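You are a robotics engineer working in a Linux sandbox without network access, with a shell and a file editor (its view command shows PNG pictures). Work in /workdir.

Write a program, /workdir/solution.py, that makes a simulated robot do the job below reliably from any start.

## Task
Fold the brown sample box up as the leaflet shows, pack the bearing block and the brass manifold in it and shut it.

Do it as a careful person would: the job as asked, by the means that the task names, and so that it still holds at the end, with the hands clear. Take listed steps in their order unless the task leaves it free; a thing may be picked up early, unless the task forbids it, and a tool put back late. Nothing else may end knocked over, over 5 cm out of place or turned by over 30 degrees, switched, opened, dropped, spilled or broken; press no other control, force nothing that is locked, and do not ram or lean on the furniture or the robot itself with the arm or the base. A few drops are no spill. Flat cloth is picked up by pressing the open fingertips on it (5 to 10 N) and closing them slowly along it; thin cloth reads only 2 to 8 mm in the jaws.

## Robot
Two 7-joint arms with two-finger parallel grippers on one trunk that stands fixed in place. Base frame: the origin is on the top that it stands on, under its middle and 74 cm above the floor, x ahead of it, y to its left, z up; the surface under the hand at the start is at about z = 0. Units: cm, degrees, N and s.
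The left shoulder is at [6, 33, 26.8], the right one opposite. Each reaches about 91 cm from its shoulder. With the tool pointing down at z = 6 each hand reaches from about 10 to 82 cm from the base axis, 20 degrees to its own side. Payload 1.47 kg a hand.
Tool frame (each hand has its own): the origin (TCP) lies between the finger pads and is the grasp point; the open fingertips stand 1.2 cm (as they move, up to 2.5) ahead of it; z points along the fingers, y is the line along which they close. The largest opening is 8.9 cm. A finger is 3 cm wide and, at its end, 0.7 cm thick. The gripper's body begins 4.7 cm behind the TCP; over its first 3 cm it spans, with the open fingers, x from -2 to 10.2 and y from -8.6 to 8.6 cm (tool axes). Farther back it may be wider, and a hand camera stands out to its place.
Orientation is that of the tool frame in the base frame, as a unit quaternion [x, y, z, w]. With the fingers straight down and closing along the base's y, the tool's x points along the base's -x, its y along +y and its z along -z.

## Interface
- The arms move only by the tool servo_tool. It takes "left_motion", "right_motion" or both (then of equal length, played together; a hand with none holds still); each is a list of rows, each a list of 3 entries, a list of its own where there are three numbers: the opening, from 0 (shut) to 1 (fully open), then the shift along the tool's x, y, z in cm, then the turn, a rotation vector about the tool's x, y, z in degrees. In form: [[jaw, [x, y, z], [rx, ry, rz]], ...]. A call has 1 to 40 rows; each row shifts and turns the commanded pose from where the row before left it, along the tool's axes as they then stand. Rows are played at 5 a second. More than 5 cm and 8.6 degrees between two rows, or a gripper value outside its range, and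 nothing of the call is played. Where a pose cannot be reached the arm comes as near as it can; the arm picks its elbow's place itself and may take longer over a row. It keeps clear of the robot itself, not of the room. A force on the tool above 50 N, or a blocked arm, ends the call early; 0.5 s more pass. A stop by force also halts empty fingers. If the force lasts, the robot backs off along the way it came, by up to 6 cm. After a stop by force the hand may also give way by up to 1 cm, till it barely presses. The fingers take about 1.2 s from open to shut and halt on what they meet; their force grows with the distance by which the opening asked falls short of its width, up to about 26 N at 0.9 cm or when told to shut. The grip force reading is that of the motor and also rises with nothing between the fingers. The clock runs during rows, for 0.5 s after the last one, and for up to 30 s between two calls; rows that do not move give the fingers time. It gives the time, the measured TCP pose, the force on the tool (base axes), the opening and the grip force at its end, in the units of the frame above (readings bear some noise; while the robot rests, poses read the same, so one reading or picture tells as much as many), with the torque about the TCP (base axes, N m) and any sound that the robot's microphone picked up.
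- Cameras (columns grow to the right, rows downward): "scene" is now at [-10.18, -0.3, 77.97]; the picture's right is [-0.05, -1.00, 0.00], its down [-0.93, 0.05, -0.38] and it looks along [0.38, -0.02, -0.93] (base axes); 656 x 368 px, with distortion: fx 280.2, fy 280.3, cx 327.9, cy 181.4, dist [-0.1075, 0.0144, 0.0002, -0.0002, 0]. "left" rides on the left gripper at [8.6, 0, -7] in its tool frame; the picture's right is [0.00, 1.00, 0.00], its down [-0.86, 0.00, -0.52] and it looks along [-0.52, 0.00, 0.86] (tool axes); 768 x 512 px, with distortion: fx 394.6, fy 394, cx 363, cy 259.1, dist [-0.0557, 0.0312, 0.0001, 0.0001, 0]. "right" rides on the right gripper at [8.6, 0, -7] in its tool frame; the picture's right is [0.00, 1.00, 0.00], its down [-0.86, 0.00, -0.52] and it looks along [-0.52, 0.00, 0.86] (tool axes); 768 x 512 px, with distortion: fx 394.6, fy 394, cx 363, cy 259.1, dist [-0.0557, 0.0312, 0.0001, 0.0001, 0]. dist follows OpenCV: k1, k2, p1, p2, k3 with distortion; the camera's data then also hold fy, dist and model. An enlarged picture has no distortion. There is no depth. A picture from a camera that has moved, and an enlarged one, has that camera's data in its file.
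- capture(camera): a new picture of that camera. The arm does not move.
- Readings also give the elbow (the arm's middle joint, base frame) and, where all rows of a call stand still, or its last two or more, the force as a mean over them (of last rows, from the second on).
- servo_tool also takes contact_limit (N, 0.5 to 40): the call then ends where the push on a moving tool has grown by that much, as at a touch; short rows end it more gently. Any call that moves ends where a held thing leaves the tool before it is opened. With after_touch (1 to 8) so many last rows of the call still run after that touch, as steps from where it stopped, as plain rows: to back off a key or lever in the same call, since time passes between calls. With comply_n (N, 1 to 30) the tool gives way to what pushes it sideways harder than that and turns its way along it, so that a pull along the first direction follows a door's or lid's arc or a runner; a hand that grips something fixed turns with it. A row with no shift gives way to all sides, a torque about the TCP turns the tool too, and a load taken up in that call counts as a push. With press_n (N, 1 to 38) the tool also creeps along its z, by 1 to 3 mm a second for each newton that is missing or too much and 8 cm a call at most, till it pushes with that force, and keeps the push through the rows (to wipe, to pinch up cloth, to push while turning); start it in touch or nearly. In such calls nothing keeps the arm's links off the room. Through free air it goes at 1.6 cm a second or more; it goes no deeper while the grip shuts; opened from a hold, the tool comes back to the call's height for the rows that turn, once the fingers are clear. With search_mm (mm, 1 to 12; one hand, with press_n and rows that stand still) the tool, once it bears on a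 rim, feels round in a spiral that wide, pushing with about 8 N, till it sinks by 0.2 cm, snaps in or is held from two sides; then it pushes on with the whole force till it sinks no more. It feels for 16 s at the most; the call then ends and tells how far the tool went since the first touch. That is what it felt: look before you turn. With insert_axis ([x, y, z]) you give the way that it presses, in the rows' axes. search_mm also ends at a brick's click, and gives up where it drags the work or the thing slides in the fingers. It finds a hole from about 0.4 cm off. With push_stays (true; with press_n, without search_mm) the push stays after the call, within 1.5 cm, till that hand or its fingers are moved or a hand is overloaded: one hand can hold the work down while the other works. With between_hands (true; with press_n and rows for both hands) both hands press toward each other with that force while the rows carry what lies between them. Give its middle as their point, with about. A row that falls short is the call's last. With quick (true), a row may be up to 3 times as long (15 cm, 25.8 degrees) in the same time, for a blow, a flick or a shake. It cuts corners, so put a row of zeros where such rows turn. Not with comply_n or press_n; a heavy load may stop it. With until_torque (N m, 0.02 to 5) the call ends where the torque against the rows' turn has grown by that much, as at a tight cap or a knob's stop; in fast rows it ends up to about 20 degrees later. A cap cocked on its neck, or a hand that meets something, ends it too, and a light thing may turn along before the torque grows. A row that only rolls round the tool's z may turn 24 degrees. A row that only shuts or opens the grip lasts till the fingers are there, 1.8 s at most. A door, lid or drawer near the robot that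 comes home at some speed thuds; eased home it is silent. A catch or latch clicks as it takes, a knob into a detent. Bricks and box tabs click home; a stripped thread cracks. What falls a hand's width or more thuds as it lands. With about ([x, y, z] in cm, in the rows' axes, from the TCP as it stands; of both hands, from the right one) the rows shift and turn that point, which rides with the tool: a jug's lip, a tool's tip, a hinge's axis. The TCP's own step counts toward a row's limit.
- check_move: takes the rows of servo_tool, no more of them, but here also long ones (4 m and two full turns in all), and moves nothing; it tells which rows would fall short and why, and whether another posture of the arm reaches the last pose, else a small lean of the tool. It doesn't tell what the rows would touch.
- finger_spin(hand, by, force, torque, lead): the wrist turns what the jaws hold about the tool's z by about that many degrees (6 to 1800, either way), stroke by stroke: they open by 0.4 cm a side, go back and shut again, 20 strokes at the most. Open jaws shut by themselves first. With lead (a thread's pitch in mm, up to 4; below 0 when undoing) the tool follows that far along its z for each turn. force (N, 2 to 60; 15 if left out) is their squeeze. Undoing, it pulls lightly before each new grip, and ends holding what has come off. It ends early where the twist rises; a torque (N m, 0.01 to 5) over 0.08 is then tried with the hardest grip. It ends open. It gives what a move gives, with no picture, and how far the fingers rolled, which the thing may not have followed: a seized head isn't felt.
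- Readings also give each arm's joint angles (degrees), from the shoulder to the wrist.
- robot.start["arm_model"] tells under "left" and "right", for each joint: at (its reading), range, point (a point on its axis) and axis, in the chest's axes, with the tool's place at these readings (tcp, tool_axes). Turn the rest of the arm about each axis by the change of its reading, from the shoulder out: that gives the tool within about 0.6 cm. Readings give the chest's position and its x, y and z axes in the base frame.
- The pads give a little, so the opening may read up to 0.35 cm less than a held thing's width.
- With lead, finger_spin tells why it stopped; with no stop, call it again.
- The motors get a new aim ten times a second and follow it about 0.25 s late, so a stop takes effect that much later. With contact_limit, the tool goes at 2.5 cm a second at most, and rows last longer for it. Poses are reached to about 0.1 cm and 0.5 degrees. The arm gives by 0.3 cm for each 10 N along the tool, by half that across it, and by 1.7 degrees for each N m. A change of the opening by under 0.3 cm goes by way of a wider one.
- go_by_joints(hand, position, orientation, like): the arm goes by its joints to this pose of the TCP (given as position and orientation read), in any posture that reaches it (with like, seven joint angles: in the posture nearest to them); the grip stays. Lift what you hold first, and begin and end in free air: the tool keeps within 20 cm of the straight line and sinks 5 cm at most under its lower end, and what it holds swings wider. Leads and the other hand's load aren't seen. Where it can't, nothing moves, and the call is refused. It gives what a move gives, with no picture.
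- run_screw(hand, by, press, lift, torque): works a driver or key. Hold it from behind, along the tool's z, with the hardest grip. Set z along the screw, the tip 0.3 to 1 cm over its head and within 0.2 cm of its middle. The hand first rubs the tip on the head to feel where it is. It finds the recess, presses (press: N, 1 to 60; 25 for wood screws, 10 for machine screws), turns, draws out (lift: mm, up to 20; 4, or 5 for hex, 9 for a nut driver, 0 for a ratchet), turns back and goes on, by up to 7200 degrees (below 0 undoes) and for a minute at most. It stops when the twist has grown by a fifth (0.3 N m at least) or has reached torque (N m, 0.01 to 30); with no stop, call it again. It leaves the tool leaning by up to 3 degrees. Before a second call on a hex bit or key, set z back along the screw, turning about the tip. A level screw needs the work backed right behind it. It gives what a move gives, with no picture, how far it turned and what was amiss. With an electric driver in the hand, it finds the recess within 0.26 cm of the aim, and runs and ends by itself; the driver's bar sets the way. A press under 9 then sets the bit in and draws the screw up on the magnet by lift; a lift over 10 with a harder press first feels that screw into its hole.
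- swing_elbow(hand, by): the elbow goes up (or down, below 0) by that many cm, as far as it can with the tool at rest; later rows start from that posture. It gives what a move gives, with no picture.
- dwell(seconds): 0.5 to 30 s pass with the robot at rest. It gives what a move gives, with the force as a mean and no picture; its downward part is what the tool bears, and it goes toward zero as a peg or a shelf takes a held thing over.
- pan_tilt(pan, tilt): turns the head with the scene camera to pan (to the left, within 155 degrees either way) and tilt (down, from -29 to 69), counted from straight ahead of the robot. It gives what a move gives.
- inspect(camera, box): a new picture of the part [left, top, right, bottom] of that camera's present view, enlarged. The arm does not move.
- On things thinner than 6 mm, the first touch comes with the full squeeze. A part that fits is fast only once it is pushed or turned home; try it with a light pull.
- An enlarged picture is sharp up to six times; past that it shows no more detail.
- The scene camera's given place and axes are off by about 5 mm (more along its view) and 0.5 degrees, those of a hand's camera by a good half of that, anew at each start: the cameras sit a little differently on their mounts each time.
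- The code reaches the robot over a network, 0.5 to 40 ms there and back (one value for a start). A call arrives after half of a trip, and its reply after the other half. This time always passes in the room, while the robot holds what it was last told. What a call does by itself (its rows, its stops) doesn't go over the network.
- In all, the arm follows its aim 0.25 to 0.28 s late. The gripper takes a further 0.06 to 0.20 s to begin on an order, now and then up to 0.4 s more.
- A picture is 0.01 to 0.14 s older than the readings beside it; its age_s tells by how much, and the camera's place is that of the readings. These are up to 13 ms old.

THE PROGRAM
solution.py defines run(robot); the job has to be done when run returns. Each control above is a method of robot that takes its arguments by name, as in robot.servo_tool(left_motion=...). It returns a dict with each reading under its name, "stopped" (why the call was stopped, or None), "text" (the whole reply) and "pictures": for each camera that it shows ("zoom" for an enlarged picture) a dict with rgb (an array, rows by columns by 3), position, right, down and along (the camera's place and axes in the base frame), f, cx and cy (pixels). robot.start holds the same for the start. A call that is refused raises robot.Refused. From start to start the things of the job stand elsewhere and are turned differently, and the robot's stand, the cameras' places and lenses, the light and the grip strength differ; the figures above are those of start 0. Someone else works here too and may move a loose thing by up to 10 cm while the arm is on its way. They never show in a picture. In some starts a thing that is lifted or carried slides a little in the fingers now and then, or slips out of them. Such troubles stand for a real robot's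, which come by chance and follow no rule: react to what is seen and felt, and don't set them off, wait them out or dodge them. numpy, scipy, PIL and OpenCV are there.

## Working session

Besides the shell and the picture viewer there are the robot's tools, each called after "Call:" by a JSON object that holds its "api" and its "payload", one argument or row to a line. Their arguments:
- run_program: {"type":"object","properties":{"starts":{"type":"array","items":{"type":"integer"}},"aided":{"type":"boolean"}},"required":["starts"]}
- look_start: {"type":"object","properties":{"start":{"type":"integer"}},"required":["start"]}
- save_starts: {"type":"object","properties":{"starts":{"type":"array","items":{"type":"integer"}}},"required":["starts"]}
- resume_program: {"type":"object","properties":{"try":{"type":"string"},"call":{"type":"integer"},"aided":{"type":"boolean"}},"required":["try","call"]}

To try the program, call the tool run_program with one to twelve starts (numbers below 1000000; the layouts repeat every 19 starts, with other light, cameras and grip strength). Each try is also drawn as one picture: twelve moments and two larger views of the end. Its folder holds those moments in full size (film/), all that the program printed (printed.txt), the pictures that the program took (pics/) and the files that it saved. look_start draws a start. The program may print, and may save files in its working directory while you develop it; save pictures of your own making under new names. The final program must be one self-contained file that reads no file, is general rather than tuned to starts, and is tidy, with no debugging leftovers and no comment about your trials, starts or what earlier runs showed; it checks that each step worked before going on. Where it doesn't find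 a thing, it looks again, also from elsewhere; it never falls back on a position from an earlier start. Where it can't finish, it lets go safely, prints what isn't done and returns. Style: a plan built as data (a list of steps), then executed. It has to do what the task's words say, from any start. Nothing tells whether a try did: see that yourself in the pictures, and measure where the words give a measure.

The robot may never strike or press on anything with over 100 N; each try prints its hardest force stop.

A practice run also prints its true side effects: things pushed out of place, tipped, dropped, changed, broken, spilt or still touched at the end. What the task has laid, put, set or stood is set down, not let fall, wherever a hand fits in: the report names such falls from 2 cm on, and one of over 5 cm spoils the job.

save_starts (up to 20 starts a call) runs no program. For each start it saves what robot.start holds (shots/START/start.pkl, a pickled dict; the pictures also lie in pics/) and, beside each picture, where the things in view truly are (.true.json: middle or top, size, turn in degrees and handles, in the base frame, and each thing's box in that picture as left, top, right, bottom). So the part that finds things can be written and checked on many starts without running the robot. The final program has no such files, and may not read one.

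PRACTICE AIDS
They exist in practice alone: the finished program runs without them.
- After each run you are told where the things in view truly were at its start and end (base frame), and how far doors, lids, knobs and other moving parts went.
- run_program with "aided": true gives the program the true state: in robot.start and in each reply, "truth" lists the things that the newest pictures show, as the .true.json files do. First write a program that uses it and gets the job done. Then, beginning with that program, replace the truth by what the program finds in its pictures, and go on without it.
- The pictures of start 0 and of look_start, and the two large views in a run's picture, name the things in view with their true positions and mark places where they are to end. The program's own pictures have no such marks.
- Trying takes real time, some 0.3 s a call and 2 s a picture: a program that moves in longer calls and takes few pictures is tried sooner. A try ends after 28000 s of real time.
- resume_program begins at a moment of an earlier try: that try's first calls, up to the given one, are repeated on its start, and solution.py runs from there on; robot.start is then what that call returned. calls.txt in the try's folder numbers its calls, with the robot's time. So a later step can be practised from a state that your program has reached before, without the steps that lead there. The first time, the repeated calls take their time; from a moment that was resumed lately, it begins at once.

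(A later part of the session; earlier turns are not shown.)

```bash
cd /workdir; cat src/e_moves.py src/d_table.py
```

```text
# ---------------------------------------------------------------- moving things about

Carry = namedtuple('Carry', 'hand grasp way end target load')
LIFTS = (3.5, 8, 12, 17, 22, 30)  # heights over the table at which a thing may be carried
DRAG_YIELD = 0.85                # share of the fingers' way that dragged card goes along


class Mover:
    """Carries, slides, drags and pushes the things of the table."""

    def __init__(self, rig, table):
        self.rig, self.table = rig, table
        self.barred = []             # hands and points on the box with which a drag has gone wrong

    def hands_near(self, place):
        return sorted(self.rig.hands, key=lambda hand: np.linalg.norm(hand.arm.foot - place.origin))

    def make_room_for(self, hand):
        self.table.look_out(hand.other, LOOKOUTS[2])

    def grasps(self, thing, hands, solids):
        """Grasps across the thing's width that keep off the solids, the upright and central ones first."""
        width = np.ptp(thing.corners(BASE)[0][:, 1])
        for along, lean, hand, camera in product((0, -2.4, 2.4), (0, -20, 15), hands, (0, 180)):
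            R = down(camera, lean, camera)
            tcp = np.array([along, 0, 0.25 + finger_reach(width) * cosd(lean) + 1.5 * abs(sind(lean))])
            grasp = thing.place.tool(tcp, R, np.zeros(3), width + (1.8 if along else 3))
            room = self.table.clearance(hand, [raised(grasp, 37), grasp], solids)
            if room > -0.2:
                yield room, hand, R, tcp, grasp

    def carries(self, thing, hands, targets, floor, routes, also):
        """Ways to carry the thing to one of the targets, each with its clearance; the low ways first."""
        table = self.table
        solids, later = table.solids(thing), table.solids(thing, also=also)
        length, width, _ = np.ptp(thing.corners(BASE)[0], axis=0)
        for target, (room, hand, R, tcp, grasp) in product(targets, self.grasps(thing, hands, solids)):
            if not 20 < np.linalg.norm(target.origin - hand.arm.foot) < 72 or hand.side * target.y < -22:
                continue
            end = target.tool(tcp + floor * Z, R, np.zeros(3), width + (1.4 if floor else 2.5))
            room = min(room, table.clearance(hand, [raised(end, 30), end], later))
            load = [np.r_[R.T @ (np.array([x, 0, width / 2]) - tcp), width / 2] for x in np.linspace(-1, 1, 5) * (length - width) / 2]
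            for lift, route in product(LIFTS, routes) if room > -0.2 else ():
                height = tcp[2] + lift
                way = [Pose(np.r_[grasp.p[:2], height], grasp.R, width)]
                way += divide(way + [Pose(np.r_[xy, height], end.R) for xy in (*route, end.p[:2])], 8, 45)
                way[1:-1] = map(hand.kept_off, way[1:-1])
                on_way = table.clearance(hand, way, solids, load)
                yield min(room, on_way - 1), Carry(hand, grasp, way, end, target, load)
                if on_way > 1.5 or (on_way == -np.inf and lift > 12):
                    break

    def lowered(self, carry, solids):
        """The carry's way, as near to the table as each stretch of it allows."""
        poses = carry.way[:1] + divide(carry.way, 3, 20)
        heights, free = np.full(len(poses), poses[0].p[2]), True
        for height in carry.grasp.p[2] + np.array(LIFTS[::-1]):
            if height < poses[0].p[2] - 0.5:
                level = [pose._replace(p=np.r_[pose.p[:2], height]) for pose in poses]
                free &= self.table.clearances(carry.hand, level, solids, carry.load) > 2
                heights[free] = height
        return [Pose(np.r_[pose.p[:2], height], pose.R, 0) for pose, height in zip(poses, maximum_filter1d(heights, 3))]

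    def approach(self, thing, *wishes):
        """Plans a carry and hovers over the thing; plans anew until a close look finds it where it was thought to be."""
        table, hands, settled = self.table, self.hands_near(thing.place), False
        for _ in range(5):
            planned, shape = thing.place, thing.shape
            carry = first_clear(self.carries(thing, hands, *wishes), f'carry the {thing.name}', 0.5)
            if not settled:
                self.make_room_for(carry.hand)
            carry.hand.travel(raised(carry.grasp, 15))
            if settled:
                return carry
            if table.follow(thing, table.views(carry.hand.name)):
                settled = thing.shape is shape and thing.place.near(planned, 2, 10)
            else:
                table.survey([thing])
            hands = [carry.hand] if settled else self.hands_near(thing.place)
        raise Trouble(f'the {thing.name} does not stay where it is seen')

    def carry(self, thing, targets, floor=0.0, routes=((),), also=()):
        """Picks the thing up and sets it down at the first target that can be reached."""
        table, carry = self.table, self.approach(thing, targets, floor, routes, also)
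        hand, end, way = carry.hand, carry.end, self.lowered(carry, table.solids(thing))
        log('   carry', thing.name, thing.ways_up.index(thing.shape), hand.name, np.array(carry.target), [round(p.p[2]) for p in way], 'z', end.R[:, 2])  #D
        hand.move(raised(carry.grasp, 15), raised(carry.grasp, carry.grasp.p[2] + thing.corners(BASE)[0][:, 2].max() + 1))
        thing.lost = True
        if hand.move(carry.grasp, contact_limit=12):
            raise Trouble(f'the fingers met something on their way to the {thing.name}')
        hand.grip(0)
        if not -0.7 < hand.width - carry.way[0].opening < 1.0:
            raise Trouble(f'the {thing.name} is not in the fingers')
        hand.loaded = thing.fallen = True
        hand.move(*way, raised(end, min(way[-1].p[2], end.p[2] + 8))._replace(opening=0), step=3.2, carrying=True)
        for newtons in (5, 12):
            if hand.aim.p[2] > end.p[2] + 0.5:
                hand.shift((end.p[2] - 0.1 - hand.aim.p[2]) * Z, step=0.4, contact_limit=newtons, carrying=True)
        thing.place, thing.fallen = carry.target, False
        show(hand, 'set')  #D
        hand.grip(end.opening)
        hand.loaded = False
        hand.move(raised(hand.aim, 15))
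        if not table.follow(thing, table.views(hand.name)) or thing.place.distance(carry.target) > 3:
            raise Trouble(f'the {thing.name} does not lie where it was put')

    def slides(self, target):
        """Grips on a side edge of the leaflet's board from which it can be slid to the target."""
        table, leaflet = self.table, self.table.leaflet
        slope = np.array([cosd(60), 0, sind(60)])
        everything, others = table.solids(), table.solids(leaflet)
        for (tilt, height), hand, camera in product(((20, 15), (45, 15), (45, 26), (65, 26)), self.rig.hands, (1, -1)):
            R = tool_axes(-hand.side * cosd(tilt) * Y - sind(tilt) * slope, camera * slope)
            point = np.array([-9.5, hand.side * 20, CARD / 2]) + height * slope
            grip, end = (place.tool(point, R, np.zeros(3), 5.5) for place in (leaflet.place, target))
            way = [raised(backed(grip, 8), 40), backed(grip, 8), grip]
            room = min(table.clearance(hand, way, everything),
                       table.clearance(hand, [grip, end, backed(end, 8), raised(backed(end, 8), 40)], others))
            yield room, (hand, point, R)

    def slide_leaflet(self, target):
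        """Slides the leaflet by a side edge of its board."""
        table, leaflet = self.table, self.table.leaflet
        hand, point, R = first_clear(self.slides(target), 'slide the leaflet')
        log('   slide', hand.name, point, R[:, 2], R[:, 0], np.array(target))  #D
        self.make_room_for(hand)

        def grip_at(place, opening=None):
            return place.tool(point, R, np.zeros(3), opening)

        hand.travel(backed(grip_at(leaflet.place, 5.5), 8), 40)
        seen = leaflet.place
        if not table.follow(leaflet, table.views('scene')) or not leaflet.place.near(seen, 3, 10):
            raise Trouble('the leaflet is not where it was')
        hand.move(backed(grip_at(leaflet.place), 4), grip_at(leaflet.place), step=2)
        hand.grip(0)
        if not 0.1 < hand.width < 1:
            raise Trouble('the leaflet is not in the fingers')
        distance, leaflet.lost = leaflet.place.distance(target), True
        way = [grip_at(leaflet.place.toward(target, part)) for part in between(0, 1, int(distance) + 3)]
        hand.move(*way[:-2], carrying=True)
        if hand.move(*way[-2:], contact_limit=4, carrying=True):
            hand.shift(-0.2 * unit(target.origin - leaflet.place.origin))
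        hand.grip(5.5)
        leaflet.place = target
        hand.move(backed(hand.aim, 8))
        if not table.follow(leaflet, table.views('scene')) or not leaflet.place.near(target, 2, 6):
            raise Trouble('the leaflet did not go along')
        table.look_out(hand)

    def pressed_spots(self, hand, target):
        """Where the hand could press on flat card to drag the box, with its tool's turn and the card's width around.

        The bottom is left out, as it judders under a finger.
        """
        box, spots = self.table.box, []
        flat = [(0, 21, 8), (0, 27, 7), (4, 20, 3.5), (-4, 20, 3.5)]
        if box.angles.get('bottom', 0) < 5:
            flat += [(0, 12.3, 7)]
        if box.angles.get('front', 0) < 10:
            flat += [(0, -12.3, 7), (0, -16, 6), (4.5, -12.3, 4), (4.5, -16, 4)]
        if max(box.angles.values(), default=0) < 10:
            flat += [(6, 11.5, 5), (6.5, 22, 6), (9.5, 23, 3)] + [(10.8, y, 3.5) for y in (-10, -5, 0, 5, 10)]
        for (x, y, width), lean in product(flat, (0, 12)):
            point = box.place.world((x, y, 0))
            toward = azimuth(unit(point) + unit(point - hand.arm.foot))
            R = box.place.axes.T @ down(wrap(box.place.yaw - target.yaw) / 2, lean, toward)
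            free = all(np.linalg.norm(point - other.arm.foot) > (19 if other is hand else 22) for other in self.rig.hands)
            if free and np.linalg.norm(point) > 11 and (hand, (x, y, 0)) not in self.barred:
                spots.append(((x, y, 0), R, width - 0.2 * lean))
        return spots

    def drags(self, target):
        """Ways to drag the box toward the target, with both hands or else with one; the longest and firmest first."""
        table, box = self.table, self.table.box
        solids, choices = table.solids(box), []
        left, right = ([(hand, *spot) for spot in self.pressed_spots(hand, target)] for hand in self.rig.hands)
        for a, b in product(left, right):
            apart = box.place.world(a[1]) - box.place.world(b[1])
            if apart[1] > 14 and a[1][1] - b[1][1] > 14:
                choices.append((20 + min(a[3], b[3]) + 0.1 * (a[1][1] - b[1][1]) + 0.1 * (a[3] + b[3]), [a, b]))
        choices += [(spot[3] - 0.2 * np.hypot(spot[1][0], spot[1][1] - 7), [spot]) for spot in left + right]
        rooms = {}
        for _, presses in sorted(choices, key=lambda choice: -choice[0]):
            goal = target if len(presses) == 2 else target._replace(yaw=box.place.yaw)
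            travel = max(np.linalg.norm(goal.world(point) - box.place.world(point)) for _, point, _, _ in presses)
            goal = box.place.toward(goal, min(1, 2.5 * min(press[3] for press in presses) / max(travel, 0.1)))
            for hand, point, R, _ in presses:
                if (hand, id(R)) not in rooms:
                    start, end = (place.tool(point + 0.5 * Z, R, opening=0) for place in (box.place, goal))
                    rooms[hand, id(R)] = table.clearance(hand, [raised(start, 22), start, end], solids)
            yield min(rooms[hand, id(R)] for hand, _, R, _ in presses), (presses, goal)

    def drag_box(self, target, distance=0.6, angle=2):
        """Drags the open box over the table under pressing fingertips."""
        table, box = self.table, self.table.box
        for _ in range(16):
            if box.place.near(target, distance, angle):
                return
            presses, goal = first_clear(self.drags(target), 'drag the box')
            log('   drag', [(h.name, p, R[:, 2].round(1)) for h, p, R, _ in presses], np.array(goal))  #D
            hands, planned = [press[0] for press in presses], box.place
            self.barred += [press[:2] for press in presses]

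            def ways(place, *heights):
                return {hand: [place.tool(point + (z + 1.4 * np.hypot(*R[:2, 2]) / 2) * Z, R, opening=0) for z in heights]
                        for hand, point, R, _ in presses}

            if len(hands) == 1:
                self.make_room_for(hands[0])
            hovers = ways(planned, 16)
            if any(np.linalg.norm(hand.aim.p - way[0].p) > 3 for hand, way in hovers.items()):
                for hand in sorted(hands, key=lambda hand: hand.side * (hand.aim.p[1] - hovers[hand][0].p[1])):
                    hand.travel(hovers[hand][0], 37 if hand.aim.p[2] > 30 else 18)
                self.see_box(table.views(*(hand.name for hand in hands), 'scene'))
                if not box.place.near(planned, 2, 6):
                    self.barred = []
                    continue
            self.rig.play(ways(box.place, 3, 1), rest=1)
            self.rig.play(ways(box.place, CARD - 0.35), step=0.3, rest=1)
            for hand in hands: show(hand, 'pressed')  #D
            travel = max(0.3, *(np.linalg.norm(goal.world(point) - box.place.world(point)) for _, point, _, _ in presses))
            steps = int(3 * travel) + 2
            along = [ways(box.place.toward(goal, part), CARD - 0.35) for part in between(0, (1 + 0.25 / travel) / DRAG_YIELD, steps)]
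            self.rig.play({hand: [way[hand][0] for way in along] for hand in hands}, rest=1, contact_limit=30)
            done = np.argmin([sum(np.linalg.norm(way[hand][0].p - hand.aim.p) for hand in hands) for way in along])
            for hand in hands: show(hand, 'dragged')  #D
            self.rig.play({hand: [raised(hand.aim, 3.5), raised(hand.aim, 18.5)] for hand in hands})
            box.place, self.barred = box.place.toward(goal, (done + 1) / steps), []
            self.see_box(table.views(*(hand.name for hand in hands), 'scene'))
        raise Trouble('the box did not come to its place')

    def see_box(self, views):
        if not self.table.follow(self.table.box, views):
            raise Trouble('lost sight of the box')

    def pushes(self, start, end):
        """Ways to push the shut box with the spread fingers from one place to another along one of its axes."""
        table, box, shift = self.table, self.table.box, start.local(end.origin)
        everything, others, toward = table.solids(box, also=box.corners(start)), table.solids(box), azimuth(shift)
        for lean, hand, camera in product((0, 15, -12), self.hands_near(start), (toward, toward + 180)):
            R = down(camera, lean, toward + 180)
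            behind, pushed = (place.tool(2.2 * Z - gap * unit(shift), R, finger_reach(OPEN) * Z, OPEN)
                              for place, gap in ((start, 12), (end, 10.2)))
            yield min(table.clearance(hand, [raised(behind, 37), behind], everything),
                      table.clearance(hand, [behind, pushed, raised(pushed, 30)], others)), (hand, behind, pushed, end)

    def push_routes(self, targets):
        """The first pushes of routes that take the box to one of the targets in one or two legs."""
        table, box = self.table, self.table.box
        obstacles = [np.vstack(thing.corners()) for thing in (table.leaflet, table.rail, table.stapler, *table.stand)]
        for target, axis in product(targets, (Y, X)):
            corner = box.place.moved(*(box.place.local(target.origin) * axis)[:2])
            legs = [(a, b) for a, b in ((box.place, corner), (corner, target)) if a.distance(b) > 1.5]
            passed = [box.rim(a.toward(b, part))[:, 0] for a, b in legs for part in (0.3, 0.6, 1)]
            if legs and not footprint(obstacles, np.vstack(passed), 0.5).any():
                best = [max(self.pushes(*leg), key=lambda option: min(option[0], 1)) for leg in legs]
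                yield min(room for room, _ in best), best[0][1]

    def push_box(self, targets):
        """Pushes the shut box once, toward the first of the targets that can be reached."""
        hand, behind, end, place = first_clear(self.push_routes(targets), 'push the box aside', 0.4)
        log('   push', hand.name, np.array(place), end.R[:, 0], end.R[:, 2])  #D
        self.make_room_for(hand)
        hand.travel(raised(behind, 10))
        hand.move(behind, end, step=1.2)
        hand.move(end._replace(p=end.p + unit(behind.p - end.p)), raised(end, 22))
        self.table.box.place = place
        self.see_box(self.table.views(hand.name, 'scene'))


# ---------------------------------------------------------------- the table

LOOKOUTS = [(33, 42, 56), (60, 17, 54), (44, 58, 50), (28, 18, 56)]    # of the left camera; the right one's are mirrored
REACHED = (-10, 72, -70, 75)                                           # the area that is searched


class Table:
    """What is known of the table and of the things on it."""

    def __init__(self, rig):
        self.rig = rig
        self.cameras = {name: Camera(name) for name in ('scene', 'left', 'right')}
        self.leaflet, self.rail, self.box = Thing('leaflet', LEAFLET, {'board': 60}), Thing('rail', RAIL), Thing('box', BLANK)
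        self.loose = (Thing('stapler', STAPLER), Thing('bearing block', BLOCK, on_side=BLOCK_ON_SIDE),
                      Thing('manifold', MANIFOLD, on_side=MANIFOLD_ON_SIDE))
        self.stapler, self.block, self.manifold = self.loose
        self.things = [self.leaflet, self.rail, self.box, *self.loose]
        self.stand = [Thing('post', POST, place=BASE)]
        self.stand += [Thing('foot', FOOT, place=Place(*hand.arm.foot[:2], 0)) for hand in rig.hands]
        self.grid = grid_of(-20, 80, -80, 100, 1)
        self.bare = np.zeros(self.grid.shape[:2], bool)

    def views(self, *names):
        replies = {name: self.rig.robot.capture(camera=name) for name in names}
        for name in names: keep(replies[name], name)  #D
        views = [View(self.cameras[name], reply['pictures'][name]) for name, reply in replies.items()]
        for view in views:
            self.bare |= sample(view.scores['table'], view.project(self.grid)) > 0.7
        return views

    def look_out(self, hand, lookout=LOOKOUTS[0]):
        """Lifts the hand out of the way, its camera looking straight down."""
        R = down(0) @ turn(Y, CAMERA_PITCH)
        hand.travel(BASE.tool(np.multiply(lookout, (1, hand.side, 1)), R, CAMERA, 0))

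    def survey(self, wanted, at_least=1):
        """Finds these things, looking from more places for as long as one of them is missing."""
        views, missing = [], [thing for thing in self.things if thing in wanted]
        for count, lookout in enumerate(LOOKOUTS, 1):
            for hand in sorted(self.rig.hands, key=lambda hand: hand.side * hand.aim.p[1]):
                self.look_out(hand, lookout)
            views += self.views('left', 'right', 'scene') if count == 1 else self.views('left', 'right')
            for thing in missing[:] if count >= at_least else []:
                yaws = range(-75, 76, 4) if thing in (self.leaflet, self.rail) else range(0, thing.shape.period, 8)
                if find(thing, views, REACHED, yaws, self.hiding(thing, missing)):
                    if thing is self.leaflet:
                        fit(thing, views, cameras=[self.cameras['scene']], reaches=(2.5, 1.5, 0.8, 0.4))
                    elif thing not in self.loose:
                        fit(thing, views)
                    thing.home, thing.lost = thing.home or thing.place, False
                    missing.remove(thing)
                    told(thing)  #D
            if not missing:
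                break
        for thing in (self.leaflet, self.box, *self.loose):
            if thing.place:
                self.bare |= footprint(thing.corners(), self.grid, 2)
        if missing:
            raise Trouble('could not find the ' + ' and the '.join(thing.name for thing in missing))

    def hiding(self, thing, missing=()):
        """The things that could be taken for this one."""
        others = [self.leaflet, self.block, self.manifold] if thing in self.loose else []
        return self.stand[1:] + [other for other in others if other.place and other not in (thing, *missing)]

    def follow(self, thing, views, hinges=()):
        """Fits the thing near where it was last seen. Returns whether it was found there."""
        place, angles, thing.lost = thing.place, thing.angles, True
        share = fit(thing, views, hinges, reaches=(1.2, 0.7, 0.4))
        if share < 0.8 or (thing in self.loose and (thing.fallen or not thing.place.near(place, 1, 10))):
            thing.place, thing.angles = place, angles
            yaws = place.yaw + (np.arange(-90, 90, 10) if thing in self.loose else np.arange(-40, 41, 4))
            area = place.x - 14, place.x + 14, place.y - 14, place.y + 14
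            if not find(thing, views, area, yaws, self.hiding(thing), hinges):
                log('   LOST', thing.name, '%.2f' % share)  #D
                return False
            fit(thing, views, hinges, reaches=(0.7, 0.4))
        told(thing, share)  #D
        thing.lost = False
        return True

    def room_before(self, place):
        """How far ahead the table is free for folding with the leaflet at this place."""
        x, y, z = self.leaflet.rim(place)[:, 0].T
        return (x - 0.58 * z)[(y > -32) & (y < 22) & (z < 9)].min(initial=50)

    def place_of(self, station):
        return Place(min(station.x, self.room_before(self.leaflet.place) - station.room), station.y, 0)

    def solids(self, *but, also=()):
        """The sides of the convex parts of all things but these, and where each part's sides begin."""
        parts = list(also)
        for thing in self.things + self.stand:
            if thing not in but and thing.place:
                corners = thing.corners()
                parts += [np.vstack([corners[0], corners[0] * (1, 1, 0)])] if len(corners) == 1 else corners
        if self.leaflet not in but:
            parts.append(self.leaflet.place.world([(x, y, z) for y in (-13, 13) for x, z in ((-9.5, 0), (9.7, 0), (5, 25))]))
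        sides = [ConvexHull(part).equations for part in parts]
        return np.vstack(sides), np.cumsum([0] + [len(part) for part in sides[:-1]])

    def clearances(self, hand, poses, solids, load=()):
        """How near the arm, and balls given in its tool frame, come to the solids at each pose; -inf if out of reach."""
        postures = hand.arm.follow(poses, hand.arm.posture(poses[0]))
        if postures is None:
            return np.full(len(poses), -np.inf)
        balls = np.array([[*hand.arm.balls(joints, pose.opening), *(np.r_[pose.p + pose.R @ ball[:3], ball[3]] for ball in load)]
                          for joints, pose in zip(postures, poses)])
        sides, starts = solids
        gaps = np.maximum.reduceat(balls[..., :3] @ sides[:, :3].T + sides[:, 3], starts, axis=2).min(axis=2)
        off_shoulder = balls[..., :3] - hand.other.arm.shoulder
        off_shoulder[..., 2] -= off_shoulder[..., 2].clip(0, 20)
        return (np.minimum(gaps, np.linalg.norm(off_shoulder, axis=2) - SHOULDER) - balls[..., 3]).min(axis=1)

    def clearance(self, hand, way, solids, load=()):
        return self.clearances(hand, way[:1] + divide(way, 5, 20), solids, load).min()

    def spots(self, thing, zones, margin, turns=(0,)):
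        """The places on the bare table where the thing keeps a margin to all zones, a choice with the nearest first."""
        room = cv2.distanceTransform(np.uint8(self.bare & ~footprint(zones, self.grid)), cv2.DIST_L2, 5)
        spots = []
        for yaw in thing.place.yaw + np.array(turns):
            outline = np.unique(np.int32(np.round(thing.rim(Place(0, 0, yaw))[::3, 0, :2])), axis=0)
            least = np.min([np.roll(room, -offset, axis=(0, 1)) for offset in outline], axis=0)
            spots += [Place(x, y, yaw) for x, y, _ in self.grid[::2, ::2][least[::2, ::2] > margin]]
        chosen = []
        for spot in sorted(spots, key=lambda spot: spot.distance(thing.place) + 0.05 * abs(spot.yaw - thing.place.yaw)):
            if len(chosen) < 30 and not any(spot.near(other, 5, 1) for other in chosen):
                chosen.append(spot)
        return chosen


def first_clear(options, what, wanted=1.0, least=-0.2):
    """Of (clearance, choice) pairs, the first choice that leaves the wanted room, else the roomiest."""
    best = least, None
    for clearance, choice in options:
        if clearance > wanted:
            return choice
        if clearance > best[0]:
            best = clearance, choice
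    if best[1] is None:
        raise Trouble(f'found no way to {what}')
    log('   tight %.2f to' % best[0], what)  #D
    return best[1]
```

```bash
cd /workdir; cat src/g_job.py src/z_dev.py
```

```text
# ---------------------------------------------------------------- the job

WORK_AREA = at_height(rectangle(6, 44, -27.5, 36), 0)
BEHIND = at_height(rectangle(-30, 0, -90, 90), 0)
TRIES = 5
TRIES = 3  #D


class Job(Folder):
    """The folding, with what comes before and after it."""

    def __init__(self, robot):
        rig = Rig(robot)
        table = Table(rig)
        super().__init__(rig, table, Mover(rig, table))
        self.set_aside = []

    def look_round(self):
        rig, table = self.rig, self.table
        rig.play({hand: [raised(hand.aim, 40)._replace(opening=0)] for hand in rig.hands})
        rig.call('pan_tilt', pan=0, tilt=62)
        table.survey(table.things, at_least=2)
        table.rail.place = table.rail.place.moved(0, table.rail.place.local(table.leaflet.place.origin)[1])

    def place_for_leaflet(self):
        """A place against the rail that leaves the most room for folding."""
        table = self.table

        def merit(place):
            covered = footprint([table.leaflet.swept(place)], table.grid)
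            return min(43.5, table.room_before(place)) - 0.1 * place.distance(table.leaflet.home) - 0.005 * (covered & ~table.bare).sum()

        return max([table.leaflet.place] + [table.rail.place.moved(-10.4, shift) for shift in range(-16, 17, 2)], key=merit)

    def park(self, needed, reserved=(), also=()):
        """Carries the loose things out of the zones that are needed now, to places outside the reserved ones too.

        With also, the leaflet's parts at its next place, a part goes too if it could not be grasped beside those.
        """
        table = self.table
        for thing in table.loose:
            grasps = self.mover.grasps(thing, self.rig.hands, table.solids(thing, table.leaflet, self.box, also=also))
            hemmed_in = also and thing is not table.stapler and not any(grasp[0] > 0.6 for grasp in grasps)
            if hemmed_in or footprint(needed, thing.rim()[:, 0], 1).any():
                others = [np.vstack(other.corners()) for other in table.things + table.stand if other is not thing]
                spots = table.spots(thing, [*needed, *reserved, *others], 2.5, (0, -45, 45))
                self.note_moved(thing)
                self.mover.carry(thing, spots, also=also)

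    def note_moved(self, thing):
        if thing not in (self.table.block, self.table.manifold, *self.set_aside):
            self.set_aside.append(thing)

    def areas_for_box(self):
        return [WORK_AREA, self.box.swept(Place(*FRONT[:2], 0))]

    def move_leaflet_away(self):
        leaflet, target = self.table.leaflet, self.place_for_leaflet()
        log('   leaflet to', np.array(target), self.table.room_before(target))  #D
        if leaflet.place.distance(target) > 0.7:
            self.park([leaflet.swept(target)], self.areas_for_box(), leaflet.corners(target))
            self.note_moved(leaflet)
            self.mover.slide_leaflet(target)
        if self.table.room_before(leaflet.place) < 38:
            raise Trouble('the leaflet leaves too little room')

    def clear_work_area(self):
        leaflet = self.table.leaflet
        self.park(self.areas_for_box(), [leaflet.swept(leaflet.home)])

    def lay_out_blank(self):
        """Drags the blank to where it is folded, and learns on it how the hands' cameras sit."""
        table, views = self.table, []
        self.mover.drag_box(table.place_of(NEAR_SIDE))
        for camera, y in ((-90, 24), (0, 16), (90, 20)):
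            poses = {hand: self.box.place.tool((0, 4 + hand.side * y, 22), down(camera * hand.side), opening=0) for hand in self.rig.hands}
            if views:
                self.rig.play({hand: [pose] for hand, pose in poses.items()})
            else:
                for hand, pose in poses.items():
                    hand.travel(pose, 22)
            views += table.views('left', 'right')
        if not table.follow(self.box, views) or fit(self.box, views, cameras=[table.cameras['left'], table.cameras['right']]) < 0.85:
            raise Trouble('the blank does not look as it should')
        told(self.box); log('   mounts', table.cameras['left'].mount, table.cameras['right'].mount)  #D

    def pack(self, part, x):
        """Lays a part on the box's bottom, lengthwise; the way leads round the lid where that allows a lower one."""
        table, thing, place = self.table, getattr(self.table, part), self.box.place
        other, = {table.block, table.manifold} - {thing}
        routes = [()] + [place.world([(side, 27, 0), (side, -2, 0)])[:, :2] for side in (-13, 13)]
        targets = [place.moved(side * x, y, yaw) for y in (0, 2.5, -2) for side in (1, -1) for yaw in (90, -90)]
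        targets += [place.moved(0, y, yaw) for y in (-4, 4.5) for yaw in (0, 180)]
        if not self.is_packed(thing):
            free = [target for target in targets if not footprint(other.corners(), thing.rim(target)[:, 0], 1).any()]
            self.mover.carry(thing, free, CARD, routes)
        if not self.is_packed(thing):
            raise Trouble(f'the {thing.name} does not lie well inside the box')

    def is_packed(self, thing):
        """Whether the thing lies in the box and leaves room for the lid's wings and flap."""
        x, y, _ = self.box.place.local(thing.corners()[0]).T
        return np.abs(x).max() < 7.6 and -6.9 < y.min() and y.max() < 8.2

    def push_box_aside(self):
        """Takes the box out of the way of the things that are to go back."""
        table, box = self.table, self.box
        table.block.place = table.manifold.place = None
        with_fingers = at_height(rectangle(-8.5, 8.5, -4.5, 4.5), 0)
        needed = [thing.swept(thing.home) if thing is table.leaflet else thing.home.world(with_fingers) for thing in self.set_aside]
        others = [np.vstack(other.corners()) for other in (table.leaflet, table.rail, table.stapler, *table.stand)]
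        for _ in range(5):
            if not footprint(needed, box.rim()[:, 0], 0.7).any():
                return
            self.mover.push_box(table.spots(box, [*needed, *others, BEHIND], 1.5))
        raise Trouble('the box is still in the way')

    def put_back(self):
        while self.set_aside:
            thing = self.set_aside[-1]
            if not thing.place.near(thing.home, 2, 8):
                if thing is self.table.leaflet:
                    self.mover.slide_leaflet(thing.home)
                else:
                    self.mover.carry(thing, [thing.home])
            self.set_aside.pop()

    def stand_clear(self):
        for hand in self.rig.hands:
            self.table.look_out(hand)

    def let_go(self):
        """Sets down what a hand carries and draws both hands back, the holding one last."""
        for hand in sorted(self.rig.hands, key=lambda hand: bool(self.hold) and self.hold.side == hand.side):
            if self.hold and self.hold.side == hand.side:
                self.release()
            hand.let_go()

    def recover(self):
        self.let_go()
        lost = [thing for thing in self.table.things if thing.lost]
        if lost:
            self.table.survey(lost)


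Step = namedtuple('Step', 'name action arguments', defaults=[()])
PLAN = [
    Step('look over the table', Job.look_round),
    Step('move the leaflet away', Job.move_leaflet_away),
    Step('clear the work area', Job.clear_work_area),
    Step('lay the blank out', Job.lay_out_blank),
    Step('fold up the near side wall', Job.fold, ['near wall']),
    Step('fold up the far side wall', Job.fold, ['far wall']),
    Step('fold in the far back ear', Job.fold_ear, ['far', 'back']),
    Step('fold in the far front ear', Job.fold_ear, ['far', 'front']),
    Step('straighten the far side wall', Job.straighten, ['far', LEFT_HOLD]),
    Step('fold in the near front ear', Job.fold_ear, ['near', 'front']),
    Step('fold in the near back ear', Job.fold_ear, ['near', 'back']),
    Step('straighten the near side wall', Job.straighten, ['near', RIGHT_HOLD]),
    Step('fold up the front wall', Job.raise_front),
    Step('roll the inner wall over the ears', Job.curl_inner_wall),
    Step('click the tabs home', Job.lock_inner_wall),
    Step('fold the back wall', Job.fold_back),
    Step('fold the far wing', Job.fold, ['far wing']),
    Step('fold the near wing', Job.fold, ['near wing']),
    Step('fold the flap', Job.fold, ['flap']),
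    Step('set the box on its bottom', Job.set_upright),
    Step('pack the bearing block', Job.pack, ['block', 3.1]),
    Step('pack the manifold', Job.pack, ['manifold', -3.5]),
    Step('shut the box', Job.shut),
    Step('push the box aside', Job.push_box_aside),
    Step('put back what was moved', Job.put_back),
    Step('take the hands away', Job.stand_clear)]


def attempt(job, step):
    """Tries a step a few times. Returns whether it worked."""
    for again in range(TRIES):
        try:
            if again:
                job.recover()
            step.action(job, *step.arguments)
            return True
        except Trouble as trouble:
            print(f'Trying to {step.name}: {trouble}.')
            log('TROUBLE', trouble); [show(hand, '', job.box.place) for hand in job.rig.hands]  #D
    return False


def run(robot):
    job = Job(robot)
    for number, step in enumerate(PLAN):
        if skipped(job, number, step): continue  #D
        if not attempt(job, step):
            attempt(job, Step('let go', Job.let_go))
            print('Not done: ' + '; '.join(left.name for left in PLAN[number:]) + '.')
            return
    print('The box is folded, packed and shut.')


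# ---- development only
import pickle, base64, traceback, zlib, io, time as _time
np.set_printoptions(precision=2, suppress=True, linewidth=200)
_LOG = open('log.txt', 'w')
DEV = dict(calls=0, time=0.0, k=0, old={}, truth={}, stop=99, resume=None, t0=_time.time())
NAMES = {'box right side': 'far wall', 'box left side': 'near wall', 'box right back ear': 'far back ear', 'box left back ear': 'near back ear', 'box right front ear': 'far front ear', 'box left front ear': 'near front ear', 'box front wall': 'front', 'box wall top': 'strip', 'box inner wall': 'inner', 'box back wall': 'back', 'box lid': 'lid', 'box lid flap': 'flap', 'box right lid wing': 'far wing', 'box left lid wing': 'near wing'}
def _ab(n): return {'far wing': 'fg', 'near wing': 'ng', 'flap': 'fl', 'bottom': 'bo'}.get(n) or ''.join(w[0] for w in n.split())
_print = print
def log(*a): _print('%5.0f' % DEV['time'], *a, file=_LOG, flush=True)
def note(r):
    DEV['time'] = r.get('time', DEV['time'])
    extra = [l for l in r['text'].split('\n') if l and 'as far as the arm can: row 1\n' not in l + '\n' and not l.startswith(('time', 'left_', 'right_', 'chest', 'head', 'left joints', 'right joints', 'stops so far'))]
    if extra: log('   >>', ' | '.join(extra)[:240])
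class Counting:
    def __init__(s, robot): s.r = robot; s.start = DEV['resume']['start'] if DEV['resume'] else robot.start; s.Refused = robot.Refused
    def __getattr__(s, name):
        def f(**kw):
            DEV['calls'] += 1
            return getattr(s.r, name)(**kw)
        return f
def keep(reply, camera):
    DEV['k'] += 1
    pic = reply['pictures'][camera]; T = {t['name'].replace('brown sample ', ''): t for t in reply.get('truth') or []}
    cv2.imwrite('p%02d.png' % DEV['k'], pic['rgb'][:, :, ::-1])
    pickle.dump(dict({k: v for k, v in pic.items() if k != 'rgb'}, truth=T, camera=camera), open('p%02d.pkl' % DEV['k'], 'wb'))
    DEV['truth'].update(T); old = DEV['old']
    ch = {NAMES[k]: t['now'] for k, t in T.items() if k in NAMES and abs(t['now'] - old.get(NAMES[k], 0)) > 1.5}
    old.update(ch)
    if ch: log('  [%d%s]' % (DEV['k'], camera[0]), ' '.join('%s=%.0f' % (_ab(k), v) for k, v in ch.items()))
def told(thing, share=None):
    T = DEV['truth']; t = T.get({'manifold': 'brass manifold'}.get(thing.name, thing.name)); e = ''; p = thing.place
    if t:
        true = Place(*t['centre'][:2], t['yaw'] + (90 if thing.name == 'leaflet' else 0))
        if thing.name == 'box' and t['centre'][2] > 1 and 'box lid' in T: true = Place(*T['box lid']['centre'][:2], t['yaw']).moved(0, -21.15)
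        e = 'err %.2f %.2f %.1f' % (p.x - true.x, p.y - true.y, wrap(p.yaw - true.yaw, thing.shape.period))
    old = DEV.setdefault('seen', {}); ch = {n: a for n, a in thing.angles.items() if thing.name == 'box' and abs(a - old.get(n, 0)) > 1.5}; old.update(ch)
    line = '%s (%.1f %.1f %.1f) %s %s' % (thing.name, *p, e, ' '.join('%s=%.0f' % (_ab(n), a) for n, a in ch.items()))
    log('  <%d>' % DEV['k'], line, '' if share is None else 'sh %.2f' % share)
def show(hand, tag='', frame=None):
    f = frame or BASE; p, R, _ = hand.pose
    log('  ', tag, hand.name[0], 'tip', f.local(p + R @ TIP), 'err', (p - hand.aim.p) @ f.axes, 'F', (hand.force @ f.axes).round().astype(int), 'w', hand.width, hand.reading('joint angles').round().astype(int))
def _slim(r): return {k: v for k, v in r.items() if k not in ('pictures', 'truth')}
def skipped(job, number, step):
    table, rig, S = job.table, job.rig, DEV['resume']
    if S:
        if number < S['number']: return True
        for t, (place, home, angles) in zip(table.things, S['things']): t.place, t.home, t.angles = place and Place(*place), home and Place(*home), angles
        for n, (tint, mount) in S['cameras'].items(): table.cameras[n].tint, table.cameras[n].mount = tint, mount
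        for h, a in zip(rig.hands, S['aims']): h.aim = Pose(*a); h.astray = False
        table.bare = S['bare']; job.hold = S['hold'] and Hold(*S['hold']); job.locked = number > 14; job.set_aside = [table.things[i] for i in S['aside']]
        rig.readings = S['readings']; rig.heard = S['heard']; DEV.update(S['dev'], resume=None)
    if number >= DEV['stop']: return True
    log('== %d %s  call %d  real %.0f' % (number, step.name, DEV['calls'], _time.time() - DEV['t0']))
    pickle.dump(dict(number=number, start=_slim(rig.robot.start), readings=_slim(rig.readings), heard=rig.heard, bare=table.bare, hold=job.hold and tuple(job.hold),
                     things=[(t.place and tuple(t.place), t.home and tuple(t.home), t.angles) for t in table.things], aims=[tuple(h.aim) for h in rig.hands],
                     cameras={n: (c.tint, c.mount) for n, c in table.cameras.items()}, aside=[table.things.index(t) for t in job.set_aside],
                     dev={k: DEV[k] for k in ('calls', 'time', 'k', 'old')}), open('state%02d.pkl' % number, 'wb'))
_run = run
def run(robot):
    try: _run(Counting(robot))
    except Exception: log(traceback.format_exc()); raise
    log('END call %d real %.0f' % (DEV['calls'], _time.time() - DEV['t0']))
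if 'dry' not in __import__('os').getcwd(): print = lambda *a: log('PRINT', str(a[0])[:100]) if not str(a[0]).startswith('Trying') else None
```

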